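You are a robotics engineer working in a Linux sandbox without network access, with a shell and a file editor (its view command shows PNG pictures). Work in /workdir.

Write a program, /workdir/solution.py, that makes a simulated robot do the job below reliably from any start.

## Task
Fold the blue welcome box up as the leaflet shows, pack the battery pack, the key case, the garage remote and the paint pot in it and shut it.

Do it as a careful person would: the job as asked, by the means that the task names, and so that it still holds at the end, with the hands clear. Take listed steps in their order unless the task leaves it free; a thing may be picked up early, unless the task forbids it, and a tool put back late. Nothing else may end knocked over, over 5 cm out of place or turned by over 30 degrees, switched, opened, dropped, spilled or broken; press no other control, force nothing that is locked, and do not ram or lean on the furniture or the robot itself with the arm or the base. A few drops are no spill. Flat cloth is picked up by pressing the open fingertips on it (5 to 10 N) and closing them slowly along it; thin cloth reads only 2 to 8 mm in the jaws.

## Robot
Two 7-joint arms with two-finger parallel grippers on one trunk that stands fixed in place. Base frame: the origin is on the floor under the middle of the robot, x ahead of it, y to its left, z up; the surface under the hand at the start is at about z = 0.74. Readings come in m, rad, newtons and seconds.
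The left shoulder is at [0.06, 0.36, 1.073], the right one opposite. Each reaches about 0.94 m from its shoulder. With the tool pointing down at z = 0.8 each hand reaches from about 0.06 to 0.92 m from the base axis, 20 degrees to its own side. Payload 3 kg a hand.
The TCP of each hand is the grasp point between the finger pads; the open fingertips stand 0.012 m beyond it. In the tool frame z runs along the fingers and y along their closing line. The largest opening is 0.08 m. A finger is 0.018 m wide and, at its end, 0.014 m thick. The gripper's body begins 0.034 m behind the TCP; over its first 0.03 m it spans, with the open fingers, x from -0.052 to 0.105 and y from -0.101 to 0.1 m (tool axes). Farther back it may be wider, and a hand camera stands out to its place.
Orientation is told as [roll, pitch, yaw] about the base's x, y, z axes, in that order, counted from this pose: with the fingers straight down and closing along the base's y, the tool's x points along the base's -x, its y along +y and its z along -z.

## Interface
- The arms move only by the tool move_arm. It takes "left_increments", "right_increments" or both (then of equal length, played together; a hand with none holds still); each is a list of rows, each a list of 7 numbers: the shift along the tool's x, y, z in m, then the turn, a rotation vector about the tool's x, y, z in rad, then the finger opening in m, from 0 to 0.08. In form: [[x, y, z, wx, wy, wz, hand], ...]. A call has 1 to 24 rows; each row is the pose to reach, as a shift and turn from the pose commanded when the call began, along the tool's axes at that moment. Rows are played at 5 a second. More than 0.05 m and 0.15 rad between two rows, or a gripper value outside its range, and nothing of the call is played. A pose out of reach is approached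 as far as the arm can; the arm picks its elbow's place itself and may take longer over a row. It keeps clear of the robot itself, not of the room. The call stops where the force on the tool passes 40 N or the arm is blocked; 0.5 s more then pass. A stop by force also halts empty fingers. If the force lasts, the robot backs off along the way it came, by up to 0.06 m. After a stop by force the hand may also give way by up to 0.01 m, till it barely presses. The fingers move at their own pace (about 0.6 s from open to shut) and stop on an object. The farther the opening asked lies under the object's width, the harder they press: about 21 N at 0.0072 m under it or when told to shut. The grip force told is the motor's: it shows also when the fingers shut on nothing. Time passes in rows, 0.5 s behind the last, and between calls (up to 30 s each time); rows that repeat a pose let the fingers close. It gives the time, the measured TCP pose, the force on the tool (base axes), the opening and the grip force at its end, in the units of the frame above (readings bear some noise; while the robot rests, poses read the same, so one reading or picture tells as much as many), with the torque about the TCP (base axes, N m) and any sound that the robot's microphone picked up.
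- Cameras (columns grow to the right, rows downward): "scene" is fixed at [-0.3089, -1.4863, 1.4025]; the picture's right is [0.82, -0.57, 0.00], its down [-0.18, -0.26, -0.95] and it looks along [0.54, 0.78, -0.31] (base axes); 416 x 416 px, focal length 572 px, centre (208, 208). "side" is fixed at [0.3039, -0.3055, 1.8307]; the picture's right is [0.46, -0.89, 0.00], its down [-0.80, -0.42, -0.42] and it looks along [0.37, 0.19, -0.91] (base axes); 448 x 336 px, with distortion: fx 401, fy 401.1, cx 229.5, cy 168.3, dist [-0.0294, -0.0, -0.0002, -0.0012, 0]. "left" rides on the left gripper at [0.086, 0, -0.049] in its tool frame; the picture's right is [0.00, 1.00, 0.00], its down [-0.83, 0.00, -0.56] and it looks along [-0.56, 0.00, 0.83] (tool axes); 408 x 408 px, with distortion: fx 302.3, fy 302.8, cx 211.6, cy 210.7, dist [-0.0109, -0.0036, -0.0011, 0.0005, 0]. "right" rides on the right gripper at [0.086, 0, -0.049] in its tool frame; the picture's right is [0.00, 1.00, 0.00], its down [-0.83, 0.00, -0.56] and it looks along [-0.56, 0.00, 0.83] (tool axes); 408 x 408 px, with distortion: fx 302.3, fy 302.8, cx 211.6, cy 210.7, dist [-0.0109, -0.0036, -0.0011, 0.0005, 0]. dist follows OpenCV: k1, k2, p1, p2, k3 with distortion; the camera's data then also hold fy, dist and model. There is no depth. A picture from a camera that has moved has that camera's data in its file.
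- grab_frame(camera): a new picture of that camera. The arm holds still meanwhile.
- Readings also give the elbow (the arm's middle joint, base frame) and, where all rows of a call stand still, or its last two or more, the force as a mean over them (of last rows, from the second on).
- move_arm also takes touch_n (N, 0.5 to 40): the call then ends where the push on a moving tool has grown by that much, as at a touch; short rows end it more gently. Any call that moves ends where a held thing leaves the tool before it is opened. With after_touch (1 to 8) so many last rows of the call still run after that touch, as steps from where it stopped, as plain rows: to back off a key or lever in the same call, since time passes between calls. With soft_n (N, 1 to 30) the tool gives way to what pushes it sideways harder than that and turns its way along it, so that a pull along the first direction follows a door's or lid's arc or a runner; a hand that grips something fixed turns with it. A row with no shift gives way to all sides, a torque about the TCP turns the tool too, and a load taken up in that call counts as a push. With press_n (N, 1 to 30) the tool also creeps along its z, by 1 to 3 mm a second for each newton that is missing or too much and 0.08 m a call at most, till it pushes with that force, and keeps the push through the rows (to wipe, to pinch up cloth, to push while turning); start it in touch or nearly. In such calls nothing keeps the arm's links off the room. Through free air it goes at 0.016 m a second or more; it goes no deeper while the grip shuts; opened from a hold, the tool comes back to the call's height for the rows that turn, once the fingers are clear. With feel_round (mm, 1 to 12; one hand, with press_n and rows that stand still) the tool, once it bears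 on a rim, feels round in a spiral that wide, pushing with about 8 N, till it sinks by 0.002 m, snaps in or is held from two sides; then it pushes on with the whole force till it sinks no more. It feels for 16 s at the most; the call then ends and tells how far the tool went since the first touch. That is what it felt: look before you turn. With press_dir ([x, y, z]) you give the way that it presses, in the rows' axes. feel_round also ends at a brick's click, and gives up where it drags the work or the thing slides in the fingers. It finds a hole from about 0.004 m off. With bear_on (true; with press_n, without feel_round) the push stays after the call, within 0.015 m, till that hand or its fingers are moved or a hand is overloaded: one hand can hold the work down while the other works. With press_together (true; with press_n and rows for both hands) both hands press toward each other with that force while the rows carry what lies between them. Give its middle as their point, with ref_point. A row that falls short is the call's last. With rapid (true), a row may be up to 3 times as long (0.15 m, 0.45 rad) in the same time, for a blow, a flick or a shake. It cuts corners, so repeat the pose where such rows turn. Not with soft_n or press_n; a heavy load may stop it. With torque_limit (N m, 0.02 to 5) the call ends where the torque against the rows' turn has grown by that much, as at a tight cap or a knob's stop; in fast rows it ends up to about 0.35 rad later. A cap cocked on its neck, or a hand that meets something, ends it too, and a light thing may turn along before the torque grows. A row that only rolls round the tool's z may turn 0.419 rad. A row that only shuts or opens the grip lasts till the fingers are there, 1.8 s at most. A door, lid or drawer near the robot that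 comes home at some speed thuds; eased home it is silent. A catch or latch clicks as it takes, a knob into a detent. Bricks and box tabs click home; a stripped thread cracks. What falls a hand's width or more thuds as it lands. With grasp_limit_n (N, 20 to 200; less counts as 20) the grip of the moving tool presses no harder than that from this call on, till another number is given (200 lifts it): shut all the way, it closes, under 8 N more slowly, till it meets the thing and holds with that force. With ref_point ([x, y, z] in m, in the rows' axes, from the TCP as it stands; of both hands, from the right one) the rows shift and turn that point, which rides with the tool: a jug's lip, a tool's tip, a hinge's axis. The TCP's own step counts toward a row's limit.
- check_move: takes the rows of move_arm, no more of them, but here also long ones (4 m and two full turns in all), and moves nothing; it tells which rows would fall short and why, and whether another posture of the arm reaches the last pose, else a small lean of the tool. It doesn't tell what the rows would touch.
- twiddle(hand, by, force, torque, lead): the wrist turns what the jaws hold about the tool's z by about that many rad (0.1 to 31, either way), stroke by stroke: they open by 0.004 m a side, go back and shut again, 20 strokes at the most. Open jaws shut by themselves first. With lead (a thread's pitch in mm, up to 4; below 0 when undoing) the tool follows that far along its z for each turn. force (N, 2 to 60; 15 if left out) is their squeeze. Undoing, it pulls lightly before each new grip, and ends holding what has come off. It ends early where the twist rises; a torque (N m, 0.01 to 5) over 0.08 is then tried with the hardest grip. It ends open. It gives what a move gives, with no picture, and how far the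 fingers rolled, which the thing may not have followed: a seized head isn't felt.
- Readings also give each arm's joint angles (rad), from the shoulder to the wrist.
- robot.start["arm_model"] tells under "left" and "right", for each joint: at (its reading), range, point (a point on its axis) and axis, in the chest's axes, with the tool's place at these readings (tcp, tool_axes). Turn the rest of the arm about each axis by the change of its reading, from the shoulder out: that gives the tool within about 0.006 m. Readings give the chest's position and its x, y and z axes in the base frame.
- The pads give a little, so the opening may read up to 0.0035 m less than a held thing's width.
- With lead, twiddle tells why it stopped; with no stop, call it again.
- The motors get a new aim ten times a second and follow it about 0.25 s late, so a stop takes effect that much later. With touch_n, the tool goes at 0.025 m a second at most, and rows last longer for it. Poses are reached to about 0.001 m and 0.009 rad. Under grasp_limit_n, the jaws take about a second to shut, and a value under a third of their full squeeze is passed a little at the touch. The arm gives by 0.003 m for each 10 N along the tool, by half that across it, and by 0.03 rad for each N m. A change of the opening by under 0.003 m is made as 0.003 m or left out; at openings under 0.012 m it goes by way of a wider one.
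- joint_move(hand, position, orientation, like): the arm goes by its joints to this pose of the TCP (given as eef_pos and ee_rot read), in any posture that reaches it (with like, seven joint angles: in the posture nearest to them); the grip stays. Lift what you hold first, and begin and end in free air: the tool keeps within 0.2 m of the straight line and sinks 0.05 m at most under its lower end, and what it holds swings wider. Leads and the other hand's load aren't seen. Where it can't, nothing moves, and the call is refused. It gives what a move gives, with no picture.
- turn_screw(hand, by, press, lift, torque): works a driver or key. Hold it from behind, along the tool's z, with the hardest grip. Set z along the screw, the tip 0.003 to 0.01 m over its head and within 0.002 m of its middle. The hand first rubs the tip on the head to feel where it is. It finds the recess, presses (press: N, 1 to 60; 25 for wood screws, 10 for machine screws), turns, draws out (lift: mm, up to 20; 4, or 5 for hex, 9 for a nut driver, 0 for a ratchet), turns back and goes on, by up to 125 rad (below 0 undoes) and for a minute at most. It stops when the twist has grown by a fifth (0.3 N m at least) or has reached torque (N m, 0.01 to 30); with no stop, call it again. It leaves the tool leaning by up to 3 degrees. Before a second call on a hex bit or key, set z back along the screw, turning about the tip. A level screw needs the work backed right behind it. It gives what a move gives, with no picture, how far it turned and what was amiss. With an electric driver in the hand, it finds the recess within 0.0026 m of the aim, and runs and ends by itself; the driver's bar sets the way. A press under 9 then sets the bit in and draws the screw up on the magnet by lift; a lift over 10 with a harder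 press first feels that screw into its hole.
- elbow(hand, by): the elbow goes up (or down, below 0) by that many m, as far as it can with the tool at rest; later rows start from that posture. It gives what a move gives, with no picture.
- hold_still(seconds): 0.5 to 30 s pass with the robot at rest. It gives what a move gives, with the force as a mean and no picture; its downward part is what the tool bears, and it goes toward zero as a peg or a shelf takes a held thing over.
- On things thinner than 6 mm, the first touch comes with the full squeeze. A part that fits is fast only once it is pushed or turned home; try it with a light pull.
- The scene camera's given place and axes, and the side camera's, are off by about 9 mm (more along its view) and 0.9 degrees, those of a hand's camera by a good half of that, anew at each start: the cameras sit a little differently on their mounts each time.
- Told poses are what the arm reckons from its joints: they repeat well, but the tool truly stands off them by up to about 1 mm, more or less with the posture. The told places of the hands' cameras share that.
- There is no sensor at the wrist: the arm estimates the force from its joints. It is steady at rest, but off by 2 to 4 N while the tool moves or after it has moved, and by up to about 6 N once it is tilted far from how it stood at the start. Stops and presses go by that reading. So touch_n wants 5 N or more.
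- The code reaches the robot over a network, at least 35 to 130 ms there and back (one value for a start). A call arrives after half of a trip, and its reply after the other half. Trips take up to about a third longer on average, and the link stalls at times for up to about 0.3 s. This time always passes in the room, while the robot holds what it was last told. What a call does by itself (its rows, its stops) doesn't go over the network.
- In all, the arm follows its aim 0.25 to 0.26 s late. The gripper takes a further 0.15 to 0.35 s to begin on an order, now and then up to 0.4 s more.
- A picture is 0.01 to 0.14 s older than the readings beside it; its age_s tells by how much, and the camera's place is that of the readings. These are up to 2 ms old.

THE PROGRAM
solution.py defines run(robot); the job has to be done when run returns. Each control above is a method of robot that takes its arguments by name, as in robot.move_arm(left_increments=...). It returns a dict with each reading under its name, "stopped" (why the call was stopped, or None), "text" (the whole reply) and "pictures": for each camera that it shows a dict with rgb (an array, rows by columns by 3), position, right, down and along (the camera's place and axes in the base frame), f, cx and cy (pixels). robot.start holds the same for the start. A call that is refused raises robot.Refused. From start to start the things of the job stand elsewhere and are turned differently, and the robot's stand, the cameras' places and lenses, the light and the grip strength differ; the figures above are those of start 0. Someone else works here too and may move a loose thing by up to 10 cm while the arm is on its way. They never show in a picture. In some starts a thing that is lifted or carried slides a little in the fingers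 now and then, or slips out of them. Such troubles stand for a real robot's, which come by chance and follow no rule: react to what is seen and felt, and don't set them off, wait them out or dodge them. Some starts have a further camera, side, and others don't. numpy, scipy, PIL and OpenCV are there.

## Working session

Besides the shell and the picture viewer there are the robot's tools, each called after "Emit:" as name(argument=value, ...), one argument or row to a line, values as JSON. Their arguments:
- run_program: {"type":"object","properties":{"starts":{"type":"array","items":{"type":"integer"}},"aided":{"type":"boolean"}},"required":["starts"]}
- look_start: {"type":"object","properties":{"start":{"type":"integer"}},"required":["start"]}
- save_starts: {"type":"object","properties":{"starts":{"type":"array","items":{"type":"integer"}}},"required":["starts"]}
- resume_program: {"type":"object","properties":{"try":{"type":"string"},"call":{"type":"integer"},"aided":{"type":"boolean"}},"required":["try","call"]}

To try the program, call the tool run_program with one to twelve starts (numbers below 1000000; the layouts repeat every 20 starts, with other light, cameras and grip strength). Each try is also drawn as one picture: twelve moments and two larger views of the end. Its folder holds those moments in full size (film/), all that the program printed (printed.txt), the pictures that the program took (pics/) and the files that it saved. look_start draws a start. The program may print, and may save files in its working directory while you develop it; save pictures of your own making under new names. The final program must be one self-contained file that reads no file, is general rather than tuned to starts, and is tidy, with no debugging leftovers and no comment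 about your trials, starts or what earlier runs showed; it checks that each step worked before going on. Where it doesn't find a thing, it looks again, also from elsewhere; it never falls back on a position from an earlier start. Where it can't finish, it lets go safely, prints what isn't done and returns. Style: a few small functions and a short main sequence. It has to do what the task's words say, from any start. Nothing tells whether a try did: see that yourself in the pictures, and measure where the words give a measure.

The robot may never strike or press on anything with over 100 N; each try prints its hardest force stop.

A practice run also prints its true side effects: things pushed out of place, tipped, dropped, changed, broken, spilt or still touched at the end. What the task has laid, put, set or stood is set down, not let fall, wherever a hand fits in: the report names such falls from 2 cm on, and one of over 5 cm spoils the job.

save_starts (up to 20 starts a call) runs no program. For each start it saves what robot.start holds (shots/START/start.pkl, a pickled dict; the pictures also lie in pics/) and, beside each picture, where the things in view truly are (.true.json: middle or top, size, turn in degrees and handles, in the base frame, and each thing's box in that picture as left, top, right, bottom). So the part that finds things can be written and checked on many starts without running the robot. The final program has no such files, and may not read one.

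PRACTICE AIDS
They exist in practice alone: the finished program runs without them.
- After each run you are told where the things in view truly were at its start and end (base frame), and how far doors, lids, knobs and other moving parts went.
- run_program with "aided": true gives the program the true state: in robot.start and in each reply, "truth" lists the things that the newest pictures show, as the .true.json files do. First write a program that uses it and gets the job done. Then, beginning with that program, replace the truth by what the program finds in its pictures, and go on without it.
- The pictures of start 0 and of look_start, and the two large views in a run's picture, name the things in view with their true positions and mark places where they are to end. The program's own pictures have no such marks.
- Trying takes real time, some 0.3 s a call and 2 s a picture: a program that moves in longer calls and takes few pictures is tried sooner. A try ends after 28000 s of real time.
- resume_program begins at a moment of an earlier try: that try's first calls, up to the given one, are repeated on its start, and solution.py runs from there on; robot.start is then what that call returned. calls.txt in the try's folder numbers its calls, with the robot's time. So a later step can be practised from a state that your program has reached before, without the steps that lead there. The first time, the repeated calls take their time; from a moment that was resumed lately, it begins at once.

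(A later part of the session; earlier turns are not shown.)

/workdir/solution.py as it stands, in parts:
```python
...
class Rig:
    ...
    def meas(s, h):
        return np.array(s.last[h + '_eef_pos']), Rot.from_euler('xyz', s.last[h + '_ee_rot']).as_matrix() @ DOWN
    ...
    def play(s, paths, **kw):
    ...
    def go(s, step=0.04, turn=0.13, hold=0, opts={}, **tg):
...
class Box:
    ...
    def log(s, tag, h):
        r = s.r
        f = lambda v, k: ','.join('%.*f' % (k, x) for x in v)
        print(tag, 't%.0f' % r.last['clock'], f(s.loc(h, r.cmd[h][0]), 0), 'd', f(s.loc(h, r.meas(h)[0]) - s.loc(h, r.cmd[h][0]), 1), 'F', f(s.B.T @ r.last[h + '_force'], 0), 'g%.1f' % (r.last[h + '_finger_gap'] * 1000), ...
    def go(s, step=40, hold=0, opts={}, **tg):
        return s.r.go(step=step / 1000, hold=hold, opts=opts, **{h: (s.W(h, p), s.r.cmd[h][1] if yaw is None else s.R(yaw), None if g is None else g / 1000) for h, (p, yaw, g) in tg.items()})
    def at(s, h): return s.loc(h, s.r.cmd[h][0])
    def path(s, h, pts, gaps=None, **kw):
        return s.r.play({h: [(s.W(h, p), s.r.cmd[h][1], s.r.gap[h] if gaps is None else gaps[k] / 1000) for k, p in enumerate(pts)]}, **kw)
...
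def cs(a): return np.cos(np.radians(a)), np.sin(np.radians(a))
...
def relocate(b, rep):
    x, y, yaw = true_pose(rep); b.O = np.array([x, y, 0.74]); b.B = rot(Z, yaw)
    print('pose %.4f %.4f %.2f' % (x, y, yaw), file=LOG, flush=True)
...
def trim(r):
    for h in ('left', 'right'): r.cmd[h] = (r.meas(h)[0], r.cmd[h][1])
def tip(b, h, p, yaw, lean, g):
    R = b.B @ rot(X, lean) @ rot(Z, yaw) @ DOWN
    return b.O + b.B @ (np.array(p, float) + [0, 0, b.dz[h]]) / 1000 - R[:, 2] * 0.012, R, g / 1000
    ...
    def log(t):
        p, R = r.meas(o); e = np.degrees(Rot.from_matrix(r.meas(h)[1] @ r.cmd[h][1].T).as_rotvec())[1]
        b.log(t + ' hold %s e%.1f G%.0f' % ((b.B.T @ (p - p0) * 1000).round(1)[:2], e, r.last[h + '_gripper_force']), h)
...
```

```bash
cd /workdir && cat dev/lib0.py dev/lib1.py dev/lib2.py dev/lib3.py
```

```text
import numpy as np, cv2, pickle, time, os
from scipy.spatial.transform import Rotation as Rot

DOWN = np.diag([-1.0, 1.0, -1.0])
def rot(axis, deg):
    a = np.array(axis, float)
    return Rot.from_rotvec(a / np.linalg.norm(a) * np.radians(deg)).as_matrix()
X, Y, Z = np.eye(3)
CAM_P = np.array([0.086, 0, -0.049]); CAM_A = np.array([-0.5618, 0, 0.8273])

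class Rig:
    def __init__(s, robot):
        s.robot = robot; s.last = robot.start; s.cmd = {}
        for h in ('left', 'right'):
            s.sync(h); 
        s.gap = {h: min(0.08, max(0, s.last[h + '_finger_gap'])) for h in ('left', 'right')}
    def meas(s, h):
        return np.array(s.last[h + '_eef_pos']), Rot.from_euler('xyz', s.last[h + '_ee_rot']).as_matrix() @ DOWN
    def sync(s, h):
        s.cmd[h] = s.meas(h)
    def play(s, paths, **kw):
        n = len(next(iter(paths.values())))
        for i in range(0, n, 24):
            args = {}
            for h, path in paths.items():
                p0, R0 = s.cmd[h]
                args[h + '_increments'] = [[*map(float, R0.T @ (p - p0)), *map(float, Rot.from_matrix(R0.T @ R).as_rotvec()), float(g)] for p, R, g in path[i:i + 24]]
            s.last = s.robot.move_arm(**args, **kw)
            for h, path in paths.items():
                p, R, g = path[i:i + 24][-1]
                s.cmd[h] = (p, R); s.gap[h] = g
            if s.last['stopped']:
                print('STOPPED', s.last['stopped'])
                for h in paths: s.sync(h)
                return False
        return True
    def go(s, step=0.04, turn=0.13, hold=0, opts={}, **tg):
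        n = 1
        for h, (p, R, g) in tg.items():
            p0, R0 = s.cmd[h]
            n = max(n, int(np.ceil(np.linalg.norm(np.array(p) - p0) / step)), int(np.ceil(Rot.from_matrix(R0.T @ R).magnitude() / turn)))
        paths = {}
        for h, (p, R, g) in tg.items():
            p0, R0 = s.cmd[h]; w = Rot.from_matrix(R0.T @ R).as_rotvec()
            g = s.gap[h] if g is None else g
            paths[h] = [(p0 + (np.array(p) - p0) * min(1, k / n), R0 @ Rot.from_rotvec(w * min(1, k / n)).as_matrix(), g) for k in range(1, n + 1 + hold)]
        return s.play(paths, **opts)
    def show(s, tag, h):
        p, R = s.meas(h)
        print(tag, h, 't', s.last['clock'], 'pos', p.round(4), 'err', ((p - s.cmd[h][0]) * 1000).round(1), 'rerr', np.degrees(Rot.from_matrix(R @ s.cmd[h][1].T).as_rotvec()).round(1), 'F', s.last[h + '_force'], 'gap', s.last[h + '_finger_gap'])

POSES = None
def parts(rep):
    return {t['name'].replace('blue welcome box ', ''): t for t in rep.get('truth', [])}
def ang(rep):
    P = parts(rep); b = P.get('blue welcome box')
    out = []
    for n, t in sorted(P.items()):
        if 'now' in t and abs(t['now'] - SEEN.get(n, 0)) > EPS:
            SEEN[n] = t['now']; out.append('%s=%g' % (''.join(w[0] for w in n.split()), t['now']))
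    if b and SEEN.get('b') != (b['centre'], b['yaw'], b['tilt']):
        SEEN['b'] = (b['centre'], b['yaw'], b['tilt']); out.append('| box %s %g %g' % SEEN['b'])
    return ' '.join(out)
SEEN = {}; EPS = 0.7
def extra(rep):
    return [l for l in rep['text'].split('\n') if not l.startswith(('clock', 'left_', 'right_', 'chest', 'right joints', 'left joints'))]

class Box:
    def __init__(s, r, x, y, yaw):
        s.r = r; s.O = np.array([x, y, 0.74]); s.B = rot(Z, yaw); s.dz = {'left': 0.0, 'right': 0.0}
    def W(s, h, p):
        return s.O + s.B @ (np.array(p, float) + [0, 0, 12 + s.dz[h]]) / 1000
    def loc(s, h, p):
        return s.B.T @ (p - s.O) * 1000 - [0, 0, 12 + s.dz[h]]
    def R(s, yaw): return s.B @ rot(Z, yaw) @ DOWN
    def log(s, tag, h):
        r = s.r
        f = lambda v, k: ','.join('%.*f' % (k, x) for x in v)
        print(tag, 't%.0f' % r.last['clock'], f(s.loc(h, r.cmd[h][0]), 0), 'd', f(s.loc(h, r.meas(h)[0]) - s.loc(h, r.cmd[h][0]), 1), 'F', f(s.B.T @ r.last[h + '_force'], 0), 'g%.1f' % (r.last[h + '_finger_gap'] * 1000), ang(r.last), *[e for e in extra(r.last) if not e.startswith('stops so')], file=LOG, flush=True)
    def go(s, step=40, hold=0, opts={}, **tg):
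        return s.r.go(step=step / 1000, hold=hold, opts=opts, **{h: (s.W(h, p), s.r.cmd[h][1] if yaw is None else s.R(yaw), None if g is None else g / 1000) for h, (p, yaw, g) in tg.items()})
    def at(s, h): return s.loc(h, s.r.cmd[h][0])
    def path(s, h, pts, gaps=None, **kw):
        return s.r.play({h: [(s.W(h, p), s.r.cmd[h][1], s.r.gap[h] if gaps is None else gaps[k] / 1000) for k, p in enumerate(pts)]}, **kw)
    def up(s, z=80):
        s.go(**{h: ([*s.at(h)[:2], max(z, s.at(h)[2])], None, None) for h in ('left', 'right')})
    def press(s, h, depth=6, z=3):
        p = s.at(h)
        s.go(**{h: ([p[0], p[1], z + 4], None, None)})
        s.go(step=3, **{h: ([p[0], p[1], z - depth], None, None)})
        s.dz[h] += s.loc(h, s.r.meas(h)[0])[2] - z
        s.log('press dz %.1f' % s.dz[h], h)
    def steer(s, h, H, u, L, w, stops, pre=2.8, zc=1.4, dth=6):
        H = np.array([*H, 1.5]); u = np.array([*u, 0.0])
        def C(th, rad):
            c, sn = np.cos(np.radians(th)), np.sin(np.radians(th))
            return H + rad * (u * c + Z * sn) + (zc - 1.5) * (Z * c - u * sn) + u * w
        s.go(**{h: (C(0, L + 4) + 8 * Z, None, None)})
        s.path(h, [C(0, L + 4) + 3 * Z, C(0, L + 4), C(0, L + 4), C(0, L + 2), C(0, L), C(0, L - pre / 2), C(0, L - pre)]); s.log('edge', h)
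        a = 0
        for b in stops:
            s.path(h, [C(t, L - pre) for t in np.linspace(a, b, int(np.ceil((b - a) / dth)) + 1)[1:]]); s.log('arc %d' % b, h); a = b
        s.path(h, [C(a, L), C(a, L + 3), C(a, L + 3) + 8 * Z, C(a, L + 3) + 20 * Z]); s.log('free', h)
LOG = open('log.txt', 'w')
FLAT = {'back wall': [(0, 120.8), (0, 96.5)], 'front wall': [(0, -120.9), (0, -96.5)], 'inner wall': [(0, -175), (0, -151.4)], 'lid': [(0, 236.3), (0, 144.6)], 'lid flap': [(0, 347.2), (0, 327.5)], 'wall top': [(0, -148.3), (0, -144.5)]}
for n, sg in (('left', -1), ('right', 1)):
    FLAT.update({n + ' back ear': [(sg * 115.5, 120.1), (sg * 116.3, 93.1)], n + ' front ear': [(sg * 115.6, -122.4), (sg * 116.3, -93.2)], n + ' lid wing': [(sg * 106, 239.4), (sg * 87, 236.4)], n + ' side': [(sg * 115.6, 0), (sg * 91.5, 0)]})
def true_pose(rep):
    A, Bq = [], []
    for n, t in parts(rep).items():
        if n in FLAT: A += FLAT[n]; Bq += [t['centre'][:2], t['pivot'][:2]]
    A = np.array(A) @ [1, 1j] / 1000; Bq = np.array(Bq) @ [1, 1j]
    w = np.sum((Bq - Bq.mean()) * np.conj(A - A.mean())); w /= abs(w); o = Bq.mean() - w * A.mean()
    return o.real, o.imag, np.degrees(np.angle(w))
def steer(s, h, H, u, L, w, stops, pre=2.0, zc=1.4, dth=6, keep=False):
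    H = np.array([*H, 1.5]); u = np.array([*u, 0.0])
    def C(th, rad):
        c, sn = np.cos(np.radians(th)), np.sin(np.radians(th))
        if th <= 90: return H + rad * (u * c + Z * sn) + (zc - 1.5) * (Z * c - u * sn) + u * w
        return H + rad * (u * c + Z * sn) - 1.5 * (Z * c - u * sn) + u * (w - zc - np.interp(th, [125, 160], [0, 4]))
    def rad(t): return L - np.interp(t, [100, 130], [pre, -1])
    s.go(**{h: (C(0, L + 5) + 8 * Z, None, None)})
    s.path(h, [C(0, L + 5) + 3 * Z, C(0, L + 5), C(0, L + 5), C(0, L + 2), C(0, L), C(0, L - pre / 2), C(0, L - pre)]); s.log('edge', h)
    a = 0
    for b in stops:
        s.path(h, [C(t, rad(t)) for t in np.linspace(a, b, int(np.ceil((b - a) / dth)) + 1)[1:]]); s.log('arc %d' % b, h); a = b
    if keep: return
    back = [C(t, L + 3) for t in np.arange(a - 10, 100, -12)] or [C(a, L), C(a, L + 3)]
    s.path(h, back + [back[-1] + 8 * Z, back[-1] + 20 * Z]); s.log('free', h)
Box.steer = steer
np.set_printoptions(suppress=True)
def cs(a): return np.cos(np.radians(a)), np.sin(np.radians(a))
def dev(s, h): return s.loc(h, s.r.meas(h)[0]) - s.at(h)
def steer(s, h, H, u, L, w, top, dwell=5, zc=0.8):
    H = np.array([*H, 1.5]); u = np.array([*u, 0.0]); pre = 3.5
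    def C(th, ph, pv):
        c, sn = cs(th)
        p = H + (L - ph) * c * u + (L - pv) * sn * Z
        if th <= 90: return p + (zc - 1.5) * (Z * c - u * sn) + u * w
        return p - 1.5 * (Z * c - u * sn) + u * (w - zc - np.interp(th, [125, 160], [0, 4]))
    def on(t):
        pv = np.interp(t, [100, 135], [3, 0])
        return C(t, pre if t < 90 else pv, pv)
    s.go(**{h: (C(0, -6, 0) + 8 * Z, None, None)})
    s.path(h, [C(0, -6, 0) + 3 * Z, C(0, -6, 0), C(0, -4, 0), C(0, -1, 0), C(0, pre / 2, 0), C(0, pre, 0)]); s.log('edge', h)
    for k in range(3):
        d = dev(s, h) @ u
        if d > 1.8: break
        pre += min(2.5, (2.5 - d) * 1.3); s.path(h, [C(0, pre, 0)]); s.log('edge', h)
    s.path(h, [on(t) for t in (1.5, 4, 7, 11, 15, 20, 25, 30, 36, 42, 48, 54, 60, 66, 72, 78, 84, 90)]); s.log('arc 90', h)
    if top > 90:
        s.path(h, [on(t) for t in np.linspace(90, top, int(np.ceil((top - 90) / 7)) + 1)[1:]] + [on(top)] * dwell); s.log('arc %d' % top, h)
    back = [C(t, -3, -3) for t in np.arange(top - 10, 100, -12)] or [C(top, 0, 0), C(top, -3, -3)]
    s.path(h, back + [back[-1] + 8 * Z, back[-1] + 20 * Z]); s.log('free', h)
Box.steer = steer
def ear_pt(sg, y, a, bb, sig):
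    c, sn = cs(sig)
    return np.array([sg * (91.5 + a * c - bb * sn - 40), y, 1.5 + a * sn + bb * c])
def ears(robot, r, b):
    b.go(left=((-68, 70, 60), -90, 80), right=((-116, -120, 60), 90, 0))
    robot.grab_frame(camera='right')
    b.press('left', 8); b.press('right', 3); b.go(right=((-116, -120, 15), None, None))
    b.steer('right', (-112, -93.2), (0, -1), 61.4, 8.8, 170)
    b.up(); b.go(left=((68, 70, 60), -90, 80), right=((116, -140, 80), 90, 0))
    b.press('left', 8); b.press('right', 3); b.go(right=((116, -140, 15), None, None))
    b.steer('right', (112, -93.2), (0, -1), 61.4, 8.8, 170, dwell=10)
    b.up(); b.go(left=((116, 120, 80), -90, 0), right=((33, -135, 80), 90, 80))
    robot.grab_frame(camera='left')
    b.press('right', 8); b.press('left', 3); b.go(left=((116, 120, 15), None, None))
    b.steer('left', (132, 93.1), (0, 1), 55.1, 8.8, 170, dwell=3)
    b.up(); b.go(left=((-132, 160, 80), -90, 0), right=((-33, -135, 80), 90, 80))
    robot.grab_frame(camera='left')
    b.press('right', 8)
    b.steer('left', (-132, 93.1), (0, 1), 55.1, 8.8, 170)
    b.up(80)
def sides(robot, r, b):
    b.go(left=((22, 48, 80), -90, 80), right=((-106, -93.2, 80), 90, 80))
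    robot.grab_frame(camera='right')
    b.press('left', 8)
    for sg in (-1, 1):
        b.go(right=((sg * 106, -93.2, 29.5), 90, 80))
        for seg in ((0, 3, 7, 12, 18, 24, 30), range(36, 61, 6), (66, 72, 78, 84, 88, 91)):
            b.path('right', [ear_pt(sg, -93.2, 46.5, 28, t) for t in seg]); b.log('side %d' % seg[-1], 'right')
        b.path('right', [b.at('right') - 3 * Z] * (10 if sg < 0 else 1)); b.log('pressed', 'right')
        if sg < 0:
            b.path('right', [ear_pt(sg, -93.2, 47, 28, t) for t in (88, 80, 70, 60, 50, 40)] + [ear_pt(sg, -93.2, 47, 28, 40) + 30 * Z]); b.log('free', 'right')
            b.up(80); b.go(left=((-22, 48, 80), -90, 80), right=((106, -93.2, 80), 90, 80)); robot.grab_frame(camera='right'); b.press('left', 8)
    b.go(left=((-22, 48, 80), -90, 80)); b.log('b off', 'right')
    p = ear_pt(-1, 93.1, 38.8, 50, 47)
    b.go(left=((p[0], p[1], 80), -90, 80))
    robot.grab_frame(camera='left')
    b.path('left', [p + 5 * Z, p, p - 1.5 * Z]); b.log('on ear', 'left')
    def pedal(t):
        return ear_pt(-1, 93.1, 38.8, 50, t) if t < 63 else ear_pt(-1, 93.1, 45, 37.5, t) + 14 * X
    for seg in ((51, 56, 61, 66, 71), (76, 81, 86, 90)):
        b.path('left', [pedal(t) - 1.5 * Z for t in seg]); b.log('pedal %d' % seg[-1], 'left')
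    b.path('left', [pedal(90) - 5 * Z, pedal(90) - 9 * Z]); b.log('held', 'left')
    b.go(right=(b.at('right') + 35 * Z, None, None)); b.log('f off', 'left')
    robot.grab_frame(camera='scene')
def e(a): c, sn = cs(a); return np.array([0, -c, sn])
def front(robot, r, b):
    b.go(right=((0, -220, 70), 0, 0))
    robot.grab_frame(camera='right')
    b.steer('right', (0, -151.4), (0, -1), 47.9, 14, 100, dwell=0)
    g = 32
    def C(al, be, ga):
        H2 = np.array([0, -96.5, 1.5]) + 48 * e(al) + 6.9 * e(al + be); psi = al + be + ga
        p = H2 + 1.5 * e(psi - 90) + (47.9 * e(psi) - 16 * Z if psi < 90 else 31.9 * e(psi))
        return p - (14 + g / 2) * Y
    b.go(right=(C(0, 0, 50) + [0, -10, 40], 0, g), hold=2); b.go(right=(C(0, 0, 50) + [0, -10, 0], 0, g)); b.log('behind', 'right')
    for seg in np.linspace(0, 1, 24).reshape(4, -1):
        b.path('right', [C(90 * t, 30 * t, 50 + 15 * t) for t in seg]); b.log('raise %.2f' % seg[-1], 'right')
    robot.grab_frame(camera='right')
    for z in (40, 30, 24):
        b.go(step=5, right=((0, -93, z), 0, g)); b.log('down', 'right')
    robot.grab_frame(camera='right')
    for g in (22, 14, 10, 6):
        b.go(hold=3, right=((0, -93, 24), 0, g)); b.log('pinch', 'right')
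    robot.grab_frame(camera='right')
    b.go(hold=3, right=((0, -93, 24), 0, 25)); b.log('open', 'right')
    b.go(right=((0, -93, 80), 0, 25)); b.log('off', 'right')
    b.up(); b.log('off', 'left')
    robot.grab_frame(camera='scene')
PARENT = {'inner wall': 'wall top', 'wall top': 'front wall', 'lid': 'back wall', 'lid flap': 'lid', 'left lid wing': 'lid', 'right lid wing': 'lid', 'left back ear': 'left side', 'left front ear': 'left side', 'right back ear': 'right side', 'right front ear': 'right side'}
def true_pose(rep):
    P = parts(rep); A, Bq = [], []
    def flat(n): return n is None or (n in P and abs(P[n]['now']) < 2 and flat(PARENT.get(n)))
    for n, t in P.items():
        if n in FLAT and flat(PARENT.get(n)):
            A.append(FLAT[n][1]); Bq.append(t['pivot'][:2])
            if flat(n): A.append(FLAT[n][0]); Bq.append(t['centre'][:2])
    if 'blue welcome box' in P: A.append((0, 0)); Bq.append(P['blue welcome box']['centre'][:2])
    if len(A) < 3: return (*P['blue welcome box']['centre'][:2], P['blue welcome box']['yaw'])
    A = np.array(A) @ [1, 1j] / 1000; Bq = np.array(Bq) @ [1, 1j]
    w = np.sum((Bq - Bq.mean()) * np.conj(A - A.mean())); w /= abs(w); o = Bq.mean() - w * A.mean()
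    return o.real, o.imag, np.degrees(np.angle(w))
def relocate(b, rep):
    x, y, yaw = true_pose(rep); b.O = np.array([x, y, 0.74]); b.B = rot(Z, yaw)
    print('pose %.4f %.4f %.2f' % (x, y, yaw), file=LOG, flush=True)
def e(a): c, sn = cs(a); return np.array([0, -c, sn])
def chain(al, be, ga, r=47.9, off=0):
    psi = al + be + ga
    return np.array([0, -96.5, 1.5]) + 48 * e(al) + 6.9 * e(al + be) + r * e(psi) + off * e(psi - 90)
def steer(s, h, H, u, L, w, top, dwell=5, zc=0.8, pv0=3):
    H = np.array([*H, 1.5]); u = np.array([*u, 0.0]); pre = 3.0
    def C(th, ph, pv):
        c, sn = cs(th)
        p = H + (L - ph) * c * u + (L - pv) * sn * Z
        if th <= 90: return p + (zc - 1.5) * (Z * c - u * sn) + u * w
        return p - 1.5 * (Z * c - u * sn) + u * (w - zc - np.interp(th, [125, 160], [0, 4]))
    def on(t):
        pv = np.interp(t, [100, 135], [pv0, 0])
        return C(t, pre if t < 90 else pv, pv) - Z * np.interp(t, [120, 170], [0, 4])
    s.go(**{h: (C(0, -6, 0) + 8 * Z, None, None)})
    s.path(h, [C(0, -6, 0) + 3 * Z, C(0, -6, 0), C(0, -4, 0), C(0, -1, 0), C(0, pre / 2, 0), C(0, pre, 0)]); s.log('edge', h)
    for k in range(3):
        d = dev(s, h) @ u
        if d > 1.5: break
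        pre += min(2.5, (2.2 - d) * 1.3); s.path(h, [C(0, pre, 0)]); s.log('edge', h)
    for seg in ((1.5, 4, 7, 11, 15, 20, 25, 30), (36, 42, 48, 54, 60), (66, 72, 78), (84, 90)):
        s.path(h, [on(t) for t in seg]); s.log('arc %d' % seg[-1], h)
    if top > 90:
        for seg in np.array_split(np.linspace(90, top, int(np.ceil((top - 90) / 7)) + 1)[1:], 3):
            s.path(h, [on(t) for t in seg]); s.log('arc %d' % seg[-1], h)
        s.path(h, [on(top)] * dwell)
    back = [C(t, -3, -3) for t in np.arange(top - 10, 100, -12)] or [C(top, 0, 0), C(top, -3, -3)]
    s.path(h, back + [back[-1] + 8 * Z, back[-1] + 20 * Z]); s.log('free', h)
Box.steer = steer
def trim(r):
    for h in ('left', 'right'): r.cmd[h] = (r.meas(h)[0], r.cmd[h][1])
def tip(b, h, p, yaw, lean, g):
    R = b.B @ rot(X, lean) @ rot(Z, yaw) @ DOWN
    return b.O + b.B @ (np.array(p, float) + [0, 0, b.dz[h]]) / 1000 - R[:, 2] * 0.012, R, g / 1000
```

```bash
cd /workdir && for f in e8 e9 e10 e11 e12 e13; do echo "## $f"; cat dev/$f.py; done; ls runs; ls start0/pics
```

```text
## e8
def run(robot):
    r = Rig(robot); b = Box(r, 0, 0, 0); b.dz = {'left': 0.1, 'right': -0.7}
    r.cmd['left'] = (r.cmd['left'][0] - rot(Z, 5.1) @ np.array([2.4, -1.8, 8.6]) / 1000, rot(Z, 5.1 - 90) @ DOWN); r.gap = {'left': .08, 'right': .08}
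    relocate(b, robot.grab_frame(camera='right'))
    b.go(right=((0, -93.2, 70), 90, 80)); b.go(step=5, right=((0, -93.2, 42), 90, 80)); b.log('f on both', 'right')
    b.go(left=((0, 93.1, 70), -90, 80)); b.log('b off', 'left')
    b.go(hold=3, left=((0, 86, 60), -90, 14)); b.go(step=20, left=((0, 86, 8), -90, 14)); b.go(step=4, left=((0, 86, -7), -90, 14)); b.log('b', 'left')
    b.go(right=((0, -93.2, 70), 90, 80)); b.log('f off', 'left')
    b.go(right=((0, -225, 70), 0, 0))
    relocate(b, robot.grab_frame(camera='right'))
    def P(t, pre=2.5): return chain(t, .7 * t, .6 * t) + [0, pre - 10.1, -0.7]
    b.go(right=(P(0, -6) + 8 * Z, 0, 0))
    b.path('right', [P(0, -6) + 3 * Z, P(0, -6), P(0, -4), P(0, -1), P(0, 1), P(0)]); b.log('edge', 'right')
    for seg in ((.5, 1.2, 2.5, 4, 6), (8, 10, 12, 15), (18, 21, 24, 27), (30, 33, 36)):
        b.path('right', [P(t) for t in seg]); b.log('curl %g' % seg[-1], 'right')
    b.path('right', [P(t, -(36 - t) / 3) for t in (32, 28, 24, 20, 16, 12)]); b.log('back', 'right')
    g = 32
    def C(al, be, ga):
        psi = al + be + ga
        return (chain(al, be, ga, 47.9, 1.5) - 15 * Z if psi < 90 else chain(al, be, ga, 32.9, 1.5)) - (13 + g / 2) * Y
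    b.go(right=(C(10, 7, 6) + [0, -12, 0], 0, 0)); b.go(hold=3, right=(C(10, 7, 6) + [0, -12, 0], 0, g)); b.log('behind', 'right')
    for seg in np.linspace(10, 90, 24).reshape(4, -1):
        b.path('right', [C(t, np.interp(t, [0, 36, 90], [0, 25, 48]), np.interp(t, [0, 36, 90], [0, 22, 42])) for t in seg]); b.log('raise %.0f' % seg[-1], 'right')
    robot.grab_frame(camera='right')
    for y, z in ((-88, 45), (-90, 35), (-93, 24)):
        b.go(step=4, right=((0, y, z), 0, g)); b.log('down', 'right')
    robot.grab_frame(camera='right')
    for g in (22, 14, 10, 6):
        b.go(hold=3, right=((0, -93, 24), 0, g)); b.log('pinch', 'right')
    robot.grab_frame(camera='right')
    b.go(hold=3, right=((0, -93, 24), 0, 25)); b.log('open', 'right')
    b.go(right=((0, -93, 80), 0, 25)); b.log('off', 'right')
    b.up(); b.log('off', 'left')
    robot.grab_frame(camera='scene')
## e9
EPS = 0.15
def run(robot):
    r = Rig(robot); b = Box(r, 0.5175, -0.0583, 5.71); b.dz = {'left': 0.1, 'right': -0.7}
    b0 = Box(r, 0.5167, -0.0579, 5.71); b0.dz = b.dz
    r.cmd['right'] = (b0.W('right', (0, -93, 24)), b0.R(0)); r.cmd['left'] = (b0.W('left', (-2, 87, -7)), b0.R(-90))
    def log(t): b.log(t + ' %.0f' % (r.last['right_gripper_force']), 'right')
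    b.go(step=4, right=((0, -93, 3), 0, 22)); log('down')
    b.go(hold=5, right=((0, -93, 3), 0, 0)); log('pinch')
    b.go(hold=3, right=((0, -93, 2), 0, 5)); log('relax')
    for z in (-2, -6):
        b.go(right=((0, -93, z), 0, 5)); log('down')
    b.go(hold=3, right=((0, -93, 12), 0, 25)); log('open')
    b.go(right=((0, -93, 70), 0, 25)); log('up')
    b.go(right=((0, -90, 60), 90, 80)); log('over')
    for z in (53, 50, 47, 44, 41, 38, 50, 60):
        b.go(right=((0, -90, z), 90, 80)); log('press')
    b.up(); log('off')
    robot.grab_frame(camera='scene')
## e10
def run(robot):
    r = Rig(robot); b = Box(r, 0.5175, -0.0583, 5.71); b.dz = {'left': 0.1, 'right': -0.7}
    b.go(left=((0, 317, 80), -90, 80), right=((-145, 210, 80), 90, 0))
    relocate(b, robot.grab_frame(camera='right'))
    b.press('left', 10)
    b.steer('right', (-87, 210), (-1, 0), 40.4, 10.3, 170, dwell=3)
    b.go(right=((-60, 205, 80), 90, 0)); b.go(right=((145, 205, 80), 90, 0))
    relocate(b, robot.grab_frame(camera='right'))
    b.steer('right', (87, 210), (1, 0), 40.4, 10.3, 170, dwell=3, pv0=5)
    b.up(); b.go(left=((0, 385, 80), -90, 80), right=((0, 185, 80), 90, 60))
    relocate(b, robot.grab_frame(camera='left'))
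    b.press('right', 10)
    b.steer('left', (0, 327.5), (0, 1), 40, 8.8, 115, dwell=1, pv0=5)
    b.up()
    robot.grab_frame(camera='scene')
## e11
def wing(b, h, o, sg, y, H0, dwell):
    r = b.r; u = np.array([sg, 0, 0.]); H = np.array([sg * 87, y, 1.5]); L = 40.4; w = 8.8
    p0, R0 = r.meas(o)
    def log(t):
        p, R = r.meas(o)
        b.log(t + ' hold %s %.2f' % ((b.B.T @ (p - p0) * 1000).round(1)[:2], np.degrees(Rot.from_matrix(R @ R0.T).as_rotvec()[2])), h)
    def C(th, fh, fv):
        c, sn = cs(th)
        p = H + L * (c * u + sn * Z) - fh * u - fv * Z
        if th <= 90: return p - 0.7 * (Z * c - u * sn) + u * w
        return p - 1.5 * (Z * c - u * sn) + u * (w - 0.8 - np.interp(th, [125, 160], [0, 4]))
    b.go(**{h: (C(0, -7, -8), None, None)})
    pre = 3
    b.path(h, [C(0, -7, -3), C(0, -7, 0), C(0, -4, 0), C(0, -1, 0), C(0, 1, 0), C(0, pre, 0)]); log('edge')
    for k in range(4):
        d = dev(b, h) @ u
        if d > H0: break
        pre += min(3, (H0 + .5 - d) * 1.5); b.path(h, [C(0, pre, 0)]); log('edge %.1f' % pre)
    def on(t): return C(t, np.interp(t, [0, 25, 60, 90, 130, 170], [pre, pre + 1, pre, 4, 1, 0]), np.interp(t, [0, 12, 30, 60, 90, 130, 170], [0, -1, 0, 3, 5, 4, 4]))
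    for seg in ((1.5, 4, 7, 10), (13, 16, 20), (25, 30), (36, 42, 48, 54, 60), (66, 72, 78, 84, 90), range(96, 131, 6), range(134, 171, 6)):
        b.path(h, [on(t) for t in seg]); log('arc %d' % seg[-1])
    b.path(h, [on(170)] * dwell)
    back = [C(t, 0, -4) for t in np.arange(160, 100, -12)]
    b.path(h, back + [back[-1] + 8 * Z, back[-1] + 20 * Z]); log('free')
def run(robot):
    r = Rig(robot); b = Box(r, 0.5175, -0.058, 5.67); b.dz = {'left': 0.1, 'right': -0.7}
    b.go(left=((-145, 335, 80), 0, 80), right=((72, 150, 80), 180, 80)); b.go(right=((72, 265, 30), 180, 80)); trim(r)
    relocate(b, robot.grab_frame(camera='left'))
    b.press('right', 11)
    wing(b, 'left', 'right', -1, 330, 3.5, 3)
    b.up(); b.go(left=((-72, 270, 80), 0, 80), right=((145, 205, 80), 180, 80)); trim(r)
    relocate(b, robot.grab_frame(camera='right'))
    b.press('left', 9)
    wing(b, 'right', 'left', 1, 205, 3.5, 3)
    b.up()
    robot.grab_frame(camera='scene')
## e12
def run(robot):
    r = Rig(robot); b = Box(r, 0.5175, -0.058, 5.67); b.dz = {'left': 0.1, 'right': -0.7}
    b.go(left=((-155, 290, 80), -90, 0), right=((-68, 183, 80), 90, 80)); trim(r)
    relocate(b, robot.grab_frame(camera='left'))
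    b.press('right', 13)
    p0 = r.meas('right')[0]
    def log(t): b.log(t + ' hold %s' % (b.B.T @ (r.meas('right')[0] - p0) * 1000).round(1)[:2], 'left')
    for name, yaw, g, x0 in (('yface', -90, 0, -140.5), ('pad', -90, 80, -86.5)):
        lean = rot(Y, -4 if g else 0)
        def at(x, y, z): return (b.W('left', (x, y, z + (3.3 if g else 0))), b.B @ lean @ rot(Z, yaw) @ DOWN, g / 1000)
        r.go(hold=3, left=at(x0 - 6, 290, 20)); r.go(step=.004, left=at(x0 - 6, 290, -2)); log('table')
        for z in (0.3, 1.3, 2.3):
            r.go(left=at(x0 - 6, 290, z)); r.go(step=.003, left=at(x0 + 3.5, 290, z)); log('%s z%.1f' % (name, z)); r.go(left=at(x0 - 6, 290, z))
        r.go(left=at(x0 - 6, 290, .6)); r.go(step=.003, left=at(x0 + 4, 290, .6)); log('in')
        r.go(step=.002, left=at(x0 + 4, 298, .6)); log('slide+')
        r.go(step=.002, left=at(x0 + 4, 286, .6)); log('slide-')
        r.go(left=at(x0 - 6, 290, .6)); r.go(left=at(x0 - 6, 290, 20))
    robot.grab_frame(camera='left')
## e13
def wing(b, h, o, sg, y, yaw, squeeze, depth, dwell):
    r = b.r; u = np.array([sg, 0, 0.]); H = np.array([sg * 87, y, 1.5]); L = 38.5
    p0, R0 = r.meas(o)
    def pose(pad, tilt, g=80):
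        T = rot(Y, -sg * tilt); c = pad + T @ (-40 * u + 12 * Z)
        return b.O + b.B @ (c + b.dz[h] * Z) / 1000, b.B @ T @ rot(Z, yaw) @ DOWN, g / 1000
    def log(t):
        p, R = r.meas(o); e = np.degrees(Rot.from_matrix(r.meas(h)[1] @ r.cmd[h][1].T).as_rotvec())[1]
        b.log(t + ' hold %s e%.1f G%.0f' % ((b.B.T @ (p - p0) * 1000).round(1)[:2], e, r.last[h + '_gripper_force']), h)
    E = H + L * u - 1.0 * Z
    r.go(**{h: pose(E + 7 * u + 8 * Z, -2.2)})
    r.play({h: [pose(E + k * u + z * Z, -2.2) for k, z in ((7, 3), (7, 0), (4, 0), (1, 0), (-1, 0), (-3, 0))]}); log('edge')
    E = E + (dev(b, h) @ u - 3 - .5) * u
    pivot = E - 94 * u; pivot[2] = 3
    def tilted(t, dep, g): return pose(pivot + rot(Y, -sg * t) @ (94 * u) - dep * Z, t, g)
    r.play({h: [tilted(-1.5 + 2.5 * k, depth * k, 80) for k in (.3, .6, 1)]}); log('press')
    g = 80 - squeeze
    r.play({h: [tilted(1, depth, g)] * 2}); log('grip')
    for seg in ((2, 3.5, 5, 6.5), (8, 9.5, 11), (12.5, 14, 16), (18, 20)):
        r.play({h: [tilted(t, depth, g) for t in seg]}); log('tilt %g' % seg[-1])
    def C(th, fh, fv):
        c, sn = cs(th); p = H + L * (c * u + sn * Z) - fh * u - fv * Z - 1.5 * (Z * c - u * sn)
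        return p - u * np.interp(th, [125, 160], [0, 4])
    r.go(step=.003, turn=.06, **{h: pose(C(55, 4, 1), 0)}); log('level')
    def on(t): return pose(C(t, np.interp(t, [90, 130, 170], [4, 1, 0]), np.interp(t, [55, 90, 130, 170], [1, 4, 4, 4])), 0)
    for seg in ((60, 66, 72, 78, 84, 90), range(96, 131, 6), range(134, 171, 6)):
        r.play({h: [on(t) for t in seg]}); log('arc %d' % seg[-1])
    r.play({h: [on(170)] * dwell})
    back = [C(t, 0, -4) for t in np.arange(160, 100, -12)]
    r.play({h: [pose(p, 0) for p in back + [back[-1] + 8 * Z, back[-1] + 20 * Z]]}); log('free')
def run(robot):
    r = Rig(robot); b = Box(r, 0.5175, -0.058, 5.67); b.dz = {'left': 0.1, 'right': -0.7}
    b.go(left=((-95, 285, 80), -90, 80), right=((0, 175, 80), 90, 80)); trim(r)
    relocate(b, robot.grab_frame(camera='left'))
    b.press('right', 12)
    wing(b, 'left', 'right', -1, 285, -90, 7, 11, 3)
    b.go(left=((95, 285, 80), -90, 80))
    relocate(b, robot.grab_frame(camera='left'))
    wing(b, 'left', 'right', 1, 285, -90, 9, 14, 3)
    b.up()
    robot.grab_frame(camera='scene')
002_start19
003_start8
004_start8
005_start1
005_start11
005_start28
006_start8
007_start8
008_start8
009_start8
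010_start8
011_start8
012_start8
013_start8
014_start8
015_start8
016_start8
017_start8
018_start8
019_start8
020_start8
000_left.json
000_left.png
000_right.json
000_right.png
000_scene.json
000_scene.png
000_side.json
000_side.png
```

View /workdir/start0/pics/000_side.png

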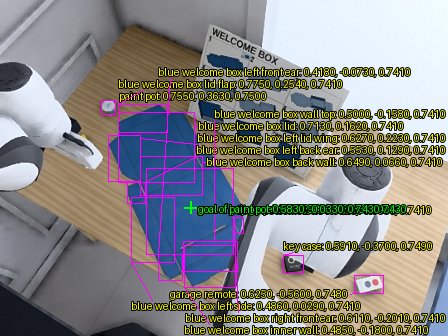

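```bash
cd /workdir && ls tmp runs/016_start8 runs/016_start8/pics | head -80; cat runs/016_start8/log.txt | tail -32; cat runs/020_start8/log.txt | head -40
```

```text
runs/016_start8:
calls.txt
film
film.png
log.txt
pics
printed.txt
solution.py

runs/016_start8/pics:
154_right.json
154_right.png
176_right.json
176_right.png
194_left.json
194_left.png
211_scene.json
211_scene.png

tmp:
a.png
all_left.png
all_right.png
all_scene.png
all_side.png
b.png
t.py
arc 30 t189 -125,210,20 d -0.6,-0.6,2.3 F -1,-2,-1 g0.0 | box [0.517, -0.058, 0.742] 6 0
arc 60 t190 -114,210,34 d -0.2,-0.0,2.2 F -2,0,-1 g0.0 
arc 78 t192 -104,210,38 d -0.5,0.4,1.9 F -2,-0,0 g0.0 
arc 90 t192 -98,210,39 d 0.1,-0.3,2.0 F -2,-0,-0 g0.0 
arc 116 t194 -80,210,37 d -0.1,0.2,1.4 F -2,-1,-1 g0.0 
arc 143 t195 -63,210,25 d -0.6,0.6,2.0 F -3,-1,-0 g0.0 
arc 170 t196 -53,210,6 d -0.5,0.2,2.0 F -1,0,2 g0.0 
free t200 -82,210,62 d -0.2,-0.9,2.0 F -1,-0,1 g0.0 
pose 0.5173 -0.0579 5.60
edge t205 135,210,1 d -0.3,0.6,2.5 F -1,-0,0 g0.0 
edge t207 132,210,1 d -0.4,0.7,2.1 F 1,-0,1 g0.0 
edge t208 130,210,1 d -0.6,0.4,2.0 F 1,-0,2 g0.0 
edge t208 127,210,1 d -0.9,0.5,2.3 F 0,0,2 g0.0 
arc 30 t210 124,210,19 d -0.4,0.1,1.3 F -2,-1,0 g0.0 
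arc 60 t212 113,210,32 d -1.0,0.2,1.1 F -2,-1,0 g0.0 
arc 78 t213 104,210,36 d -0.8,0.7,1.7 F -0,-1,0 g0.0 
arc 90 t214 98,210,37 d -1.2,0.7,1.4 F -1,-0,0 g0.0 
arc 116 t215 81,210,36 d -0.6,0.5,1.1 F -1,0,0 g0.0 
arc 143 t217 63,210,25 d -1.0,0.9,1.4 F -2,-1,2 g0.0 | box [0.518, -0.058, 0.742] 6 0
arc 170 t218 53,210,6 d -0.7,0.6,1.2 F -2,-1,1 g0.0 
free t221 82,210,62 d -0.9,0.6,1.7 F -1,-1,1 g0.0 
pose 0.5175 -0.0580 5.67
press dz -1.2 t227 -0,185,-7 d 0.5,1.2,9.5 F -6,-3,18 g60.7 
edge t229 0,373,1 d 0.1,3.4,0.1 F 0,12,0 g79.9 
arc 30 t231 -0,369,18 d -0.0,3.9,0.7 F 2,11,0 g79.9 lf=25.2
arc 60 t233 -0,355,31 d 0.2,2.9,3.6 F -2,13,11 g79.9 lf=55.9
arc 78 t234 0,345,36 d 0.3,0.8,4.5 F -3,7,13 g79.9 lf=75.8
arc 90 t235 -0,337,36 d 0.2,-0.0,4.8 F -3,4,15 g79.9 lf=88.5
arc 102 t236 -0,329,36 d 0.2,-1.4,4.3 F -3,2,13 g79.9 lf=101.5
arc 108 t237 0,325,36 d 0.1,-1.0,3.5 F 0,1,9 g79.9 lf=107.3
arc 115 t238 0,321,36 d 0.2,-1.0,2.7 F -0,1,8 g79.9 lf=113.3
free t240 0,326,63 d -0.7,-0.6,0.3 F 1,1,0 g79.9 lf=58.4
pose 0.5181 -0.0579 5.62
press dz -1.1 t245 -1,175,-9 d 0.8,0.7,11.6 F -7,-7,25 g79.9 iw=94 lbe=90.9 ls=88.8 lf=58.4 rbe=89.2 rs=88.8 | box [0.519, -0.057, 0.741] 6 0
edge hold [0.3 0.3] e0.4 G0 t248 -83,285,2 d -2.9,0.4,-0.1 F -7,1,3 g79.9 | box [0.519, -0.057, 0.742] 6 0
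press hold [0.3 0.3] e-1.9 G0 t249 -85,285,-7 d -0.9,0.4,9.1 F -12,6,26 g79.9 llw=1.3
grip hold [0.5 0.2] e-2.1 G19 t255 -85,285,-7 d -0.7,0.4,9.0 F -10,7,25 g79.7 
tilt 6.5 hold [0.5 0.2] e-2.1 G15 t256 -83,285,-2 d -0.7,0.4,8.0 F -7,2,22 g79.0 llw=12.5
tilt 11 hold [0.5 0.3] e-2.1 G0 t258 -82,285,2 d 2.0,-0.2,6.6 F -1,2,22 g72.5 llw=0.5
tilt 16 hold [0.7 0.1] e-1.8 G0 t259 -80,285,6 d 2.0,-0.3,6.2 F -5,1,22 g71.8 
tilt 20 hold [0.7 0.1] e-1.9 G0 t260 -78,285,10 d 1.7,-0.3,6.3 F -2,4,21 g71.5 
level hold [1.2 0.3] e-0.1 G0 t262 -66,285,31 d -0.2,-0.2,-0.3 F 1,-1,1 g79.7 | box [0.519, -0.057, 0.742] 5 0
arc 90 hold [1.2 0.3] e-0.0 G0 t264 -44,285,36 d -0.2,-0.3,-0.5 F 0,1,1 g79.7 
arc 126 hold [1.2 0.3] e-0.0 G0 t266 -24,285,30 d 0.1,0.2,-1.0 F 2,1,1 g79.7 
arc 170 hold [1.2 0.3] e-0.0 G0 t268 -5,285,6 d -0.3,0.4,-0.3 F 1,-0,-0 g79.7 
free hold [1.2 0.4] e-0.0 G0 t271 -34,285,62 d 0.4,0.5,-0.6 F -0,0,0 g79.7 
pose 0.5191 -0.0569 5.45
edge hold [-0.4  0.4] e-0.4 G1 t275 83,285,2 d 3.3,1.4,0.1 F 9,2,0 g79.9 | box [0.52, -0.056, 0.742] 6 0
press hold [-0.4  0.4] e1.9 G1 t276 85,285,-10 d 1.0,1.3,12.0 F -2,6,32 g79.9 rlw=1.2
grip hold [-0.4  0.4] e1.8 G18 t282 85,285,-10 d 2.2,0.9,12.0 F -1,4,31 g77.5 
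tilt 6.5 hold [-0.4  0.4] e1.8 G0 t283 84,285,-5 d -0.2,0.7,10.9 F -3,4,27 g71.8 
tilt 11 hold [-0.3  0.4] e1.5 G0 t284 82,285,-1 d -0.5,0.4,10.0 F -2,5,26 g71.0 
tilt 16 hold [-0.3  0.4] e1.4 G0 t285 80,285,3 d -0.8,0.5,9.0 F 2,4,26 g70.1 
tilt 20 hold [-0.3  0.4] e1.1 G0 t286 78,285,7 d -1.4,1.4,9.0 F 6,3,29 g68.9 
level hold [-0.8  0.8] e-0.0 G0 t289 66,285,31 d 0.2,-0.0,-0.4 F 0,0,-0 g79.7 
arc 90 hold [-0.7  0.9] e-0.1 G0 t291 45,285,36 d 0.2,0.6,-0.5 F 1,-0,-1 g79.7 
arc 126 hold [-0.7  0.9] e-0.0 G0 t292 24,285,30 d 0.3,0.6,-0.9 F 1,1,-1 g79.7 
arc 170 hold [-0.7  0.9] e-0.0 G0 t294 5,285,6 d -0.4,0.1,-0.6 F 1,1,1 g79.7 
free hold [-0.7  0.9] e-0.0 G0 t297 34,285,62 d -0.5,0.9,-0.8 F -1,1,-0 g79.7 
```

```bash
cd /workdir && ls runs/002_start19/pics runs/003_start8/pics pics | head -60; python3 - <<'E'
from PIL import Image
im=Image.open('runs/016_start8/film.png'); print(im.size)
E
```

```text
pics:

runs/002_start19/pics:
000_left.json
000_left.png
000_right.json
000_right.png
000_scene.json
000_scene.png
000_side.json
000_side.png
003_left.json
003_left.png
006_left.json
006_left.png
008_left.json
008_left.png
010_left.json
010_left.png
013_left.json
013_left.png
015_left.json
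015_left.png
017_left.json
017_left.png
020_left.json
020_left.png
022_left.json
022_left.png
024_left.json
024_left.png
027_left.json
027_left.png
029_left.json
029_left.png
031_left.json
031_left.png
034_left.json
034_left.png
036_left.json
036_left.png
038_left.json
038_left.png
041_left.json
041_left.png
043_left.json
043_left.png

runs/003_start8/pics:
000_left.json
000_left.png
000_right.json
000_right.png
000_scene.json
000_scene.png
000_side.json
000_side.png
002_right.json
002_right.png
005_right.json
(1280, 1000)
```

View /workdir/runs/016_start8/film.png

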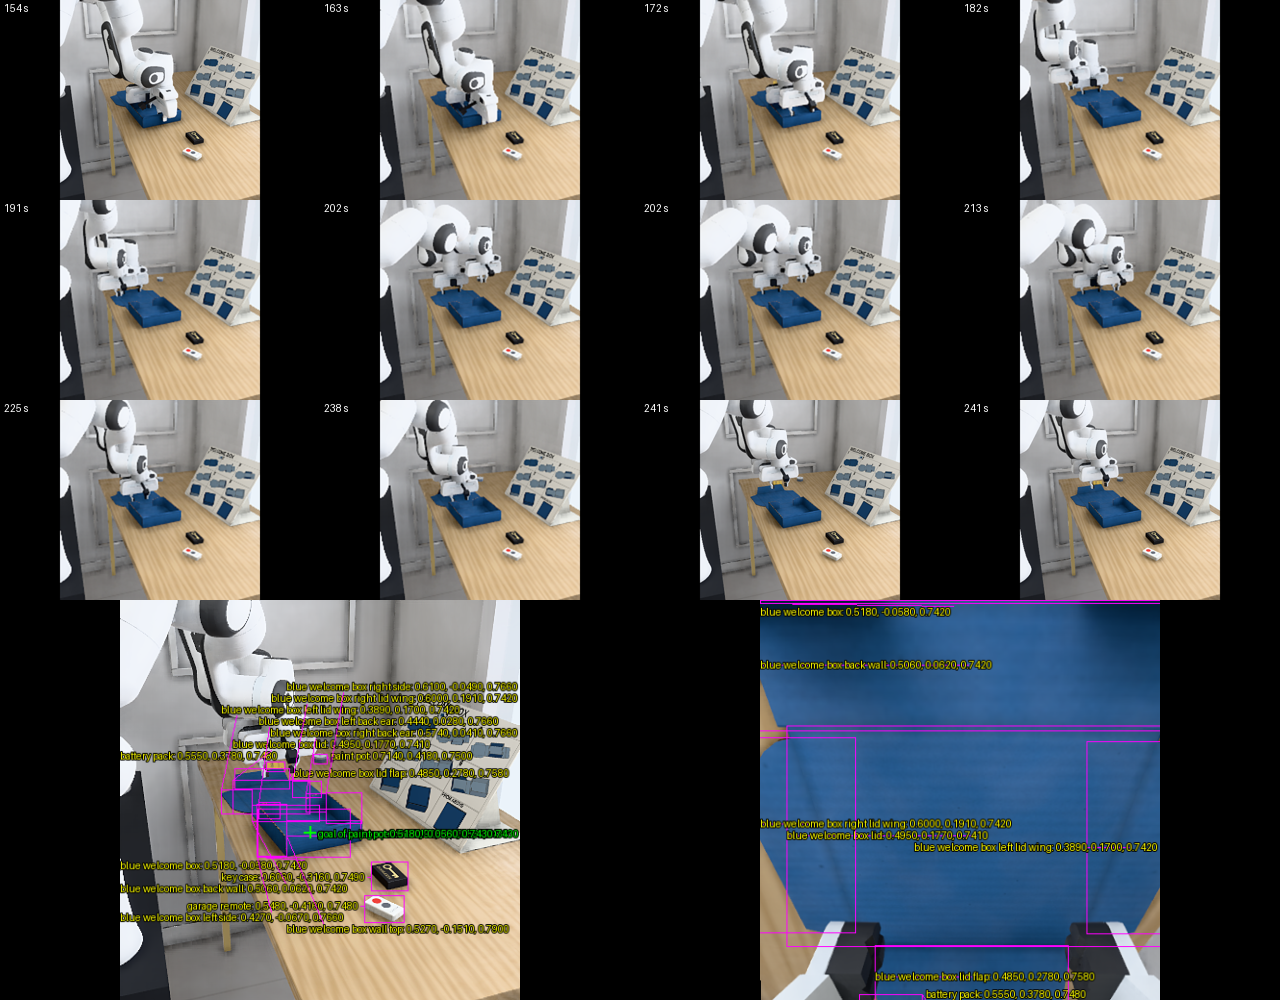

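```bash
cd /workdir && cat > dev/lib4.py <<'E'
def lidpt(psi, x, s, m):
    c, sn = cs(psi)
    return np.array([x, 96.5 + s * c - m * sn, 1.5 + s * sn + m * c])
def raise_lid(robot, r, b):
    h = 'left'
    b.go(left=((0, 338, 70), 0, 60), right=((0, -60, 70), 90, 80)); trim(r)
    relocate(b, robot.grab_frame(camera='right'))
    b.go(right=((0, -60, 9), 90, 80)); b.go(step=3, right=((0, -60, -6), 90, 80)); b.log('hold', 'right')
    b.go(left=((0, 335, 18), 0, 60)); b.go(left=((0, 327.5, 18), 0, 60)); b.go(left=((0, 327.5, 18), 0, 0)); b.log('pinch', h)
    for seg in np.array_split(np.linspace(0, 90, 19)[1:], 3):
        b.path(h, [lidpt(t, 0, 230.7, 0) + 16.5 * Z for t in seg]); b.log('lift %d' % seg[-1], h)
    b.path(h, [lidpt(t, 0, 230.5, 0) + 16.5 * Z for t in (95, 100, 100, 100, 100, 100)]); b.log('lift 100', h)
    b.path(h, [lidpt(t, 0, 230.7, 0) + 16.5 * Z for t in range(95, 44, -5)]); b.log('down', h)
    b.go(left=(b.at(h), 0, 50)); b.log('open', h)
    b.go(left=(b.at(h) + 50 * Z, 0, 50)); b.log('off', h)
def twist(robot, r, b, sg, psi, top=122):
    h = 'left'; yaw0 = 0 if sg > 0 else -180
    def P(t, s, g):
        c, sn = cs(t)
        return tip(b, h, lidpt(psi, sg * (87 + 29 * c), s, 29 * sn), yaw0 - sg * t, psi - 90, g)
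    r.go(left=P(0, 280, 70)); r.go(left=P(0, 235, 70)); r.cmd[h] = (r.meas(h)[0], r.cmd[h][1]); robot.grab_frame(camera='left')
    r.go(step=.015, left=P(0, 195, 70)); b.log('in', h)
    r.go(left=P(0, 195, 0)); b.log('pinch', h)
    for seg in np.array_split(np.linspace(0, top, 21)[1:], 5):
        r.play({h: [P(t, 195, 0) for t in seg]}); b.log('twist %d' % seg[-1], h)
    robot.grab_frame(camera='left')
    r.play({h: [P(t, 195, 0) for t in np.linspace(top, 62, 10)]}); b.log('back', h)
    r.go(left=P(62, 195, 25)); r.go(left=P(62, 260, 25)); b.log('off', h)
def squeeze(robot, r, b, sg, psi, last=8):
    h = 'left'; yaw0 = -180 if sg > 0 else 0
    def P(th, s, g=None, back=0):
        E = 39 * np.array(cs(th)); k = 0
        for _ in range(4):
            Q = np.array([-30, -1.5 - 9 * abs(np.sin(k))]); k = np.arctan2(*(E - Q))
        g = np.linalg.norm(E - Q) if g is None else g
        u, m = Q + g / 2 * np.array([np.sin(k), np.cos(k)])
        return tip(b, h, lidpt(psi, sg * (87 + u), s, m - back), yaw0 + sg * np.degrees(k), psi - 90, g)
    r.go(left=P(55, 260, 80, 35)); r.go(step=.02, left=P(55, 195, 80, 35)); b.log('in', h)
    r.go(step=.01, left=P(55, 195, 80)); b.log('up', h); robot.grab_frame(camera='left')
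    for seg in np.array_split(np.linspace(55, 140, 18), 3):
        r.play({h: [P(t, 195) for t in seg]}); b.log('roll %d' % seg[-1], h)
    r.go(hold=5, left=P(140, 195, last)); b.log('shut', h); robot.grab_frame(camera='left')
    r.go(hold=2, left=P(140, 195, 60)); b.log('open', h)
    r.go(left=P(140, 260, 60, 10)); b.log('off', h)
E
cat > dev/e14.py <<'E'
def run(robot):
    r = Rig(robot); b = Box(r, 0.5175, -0.058, 5.67); b.dz = {'left': 0.1, 'right': -0.7}
    raise_lid(robot, r, b); robot.grab_frame(camera='scene')
    for sg in (1, -1):
        twist(robot, r, b, sg, 44); squeeze(robot, r, b, sg, 46)
    robot.grab_frame(camera='scene')
E
cat dev/lib[0-4].py dev/e14.py > solution.py
```

```text
(no output)
```

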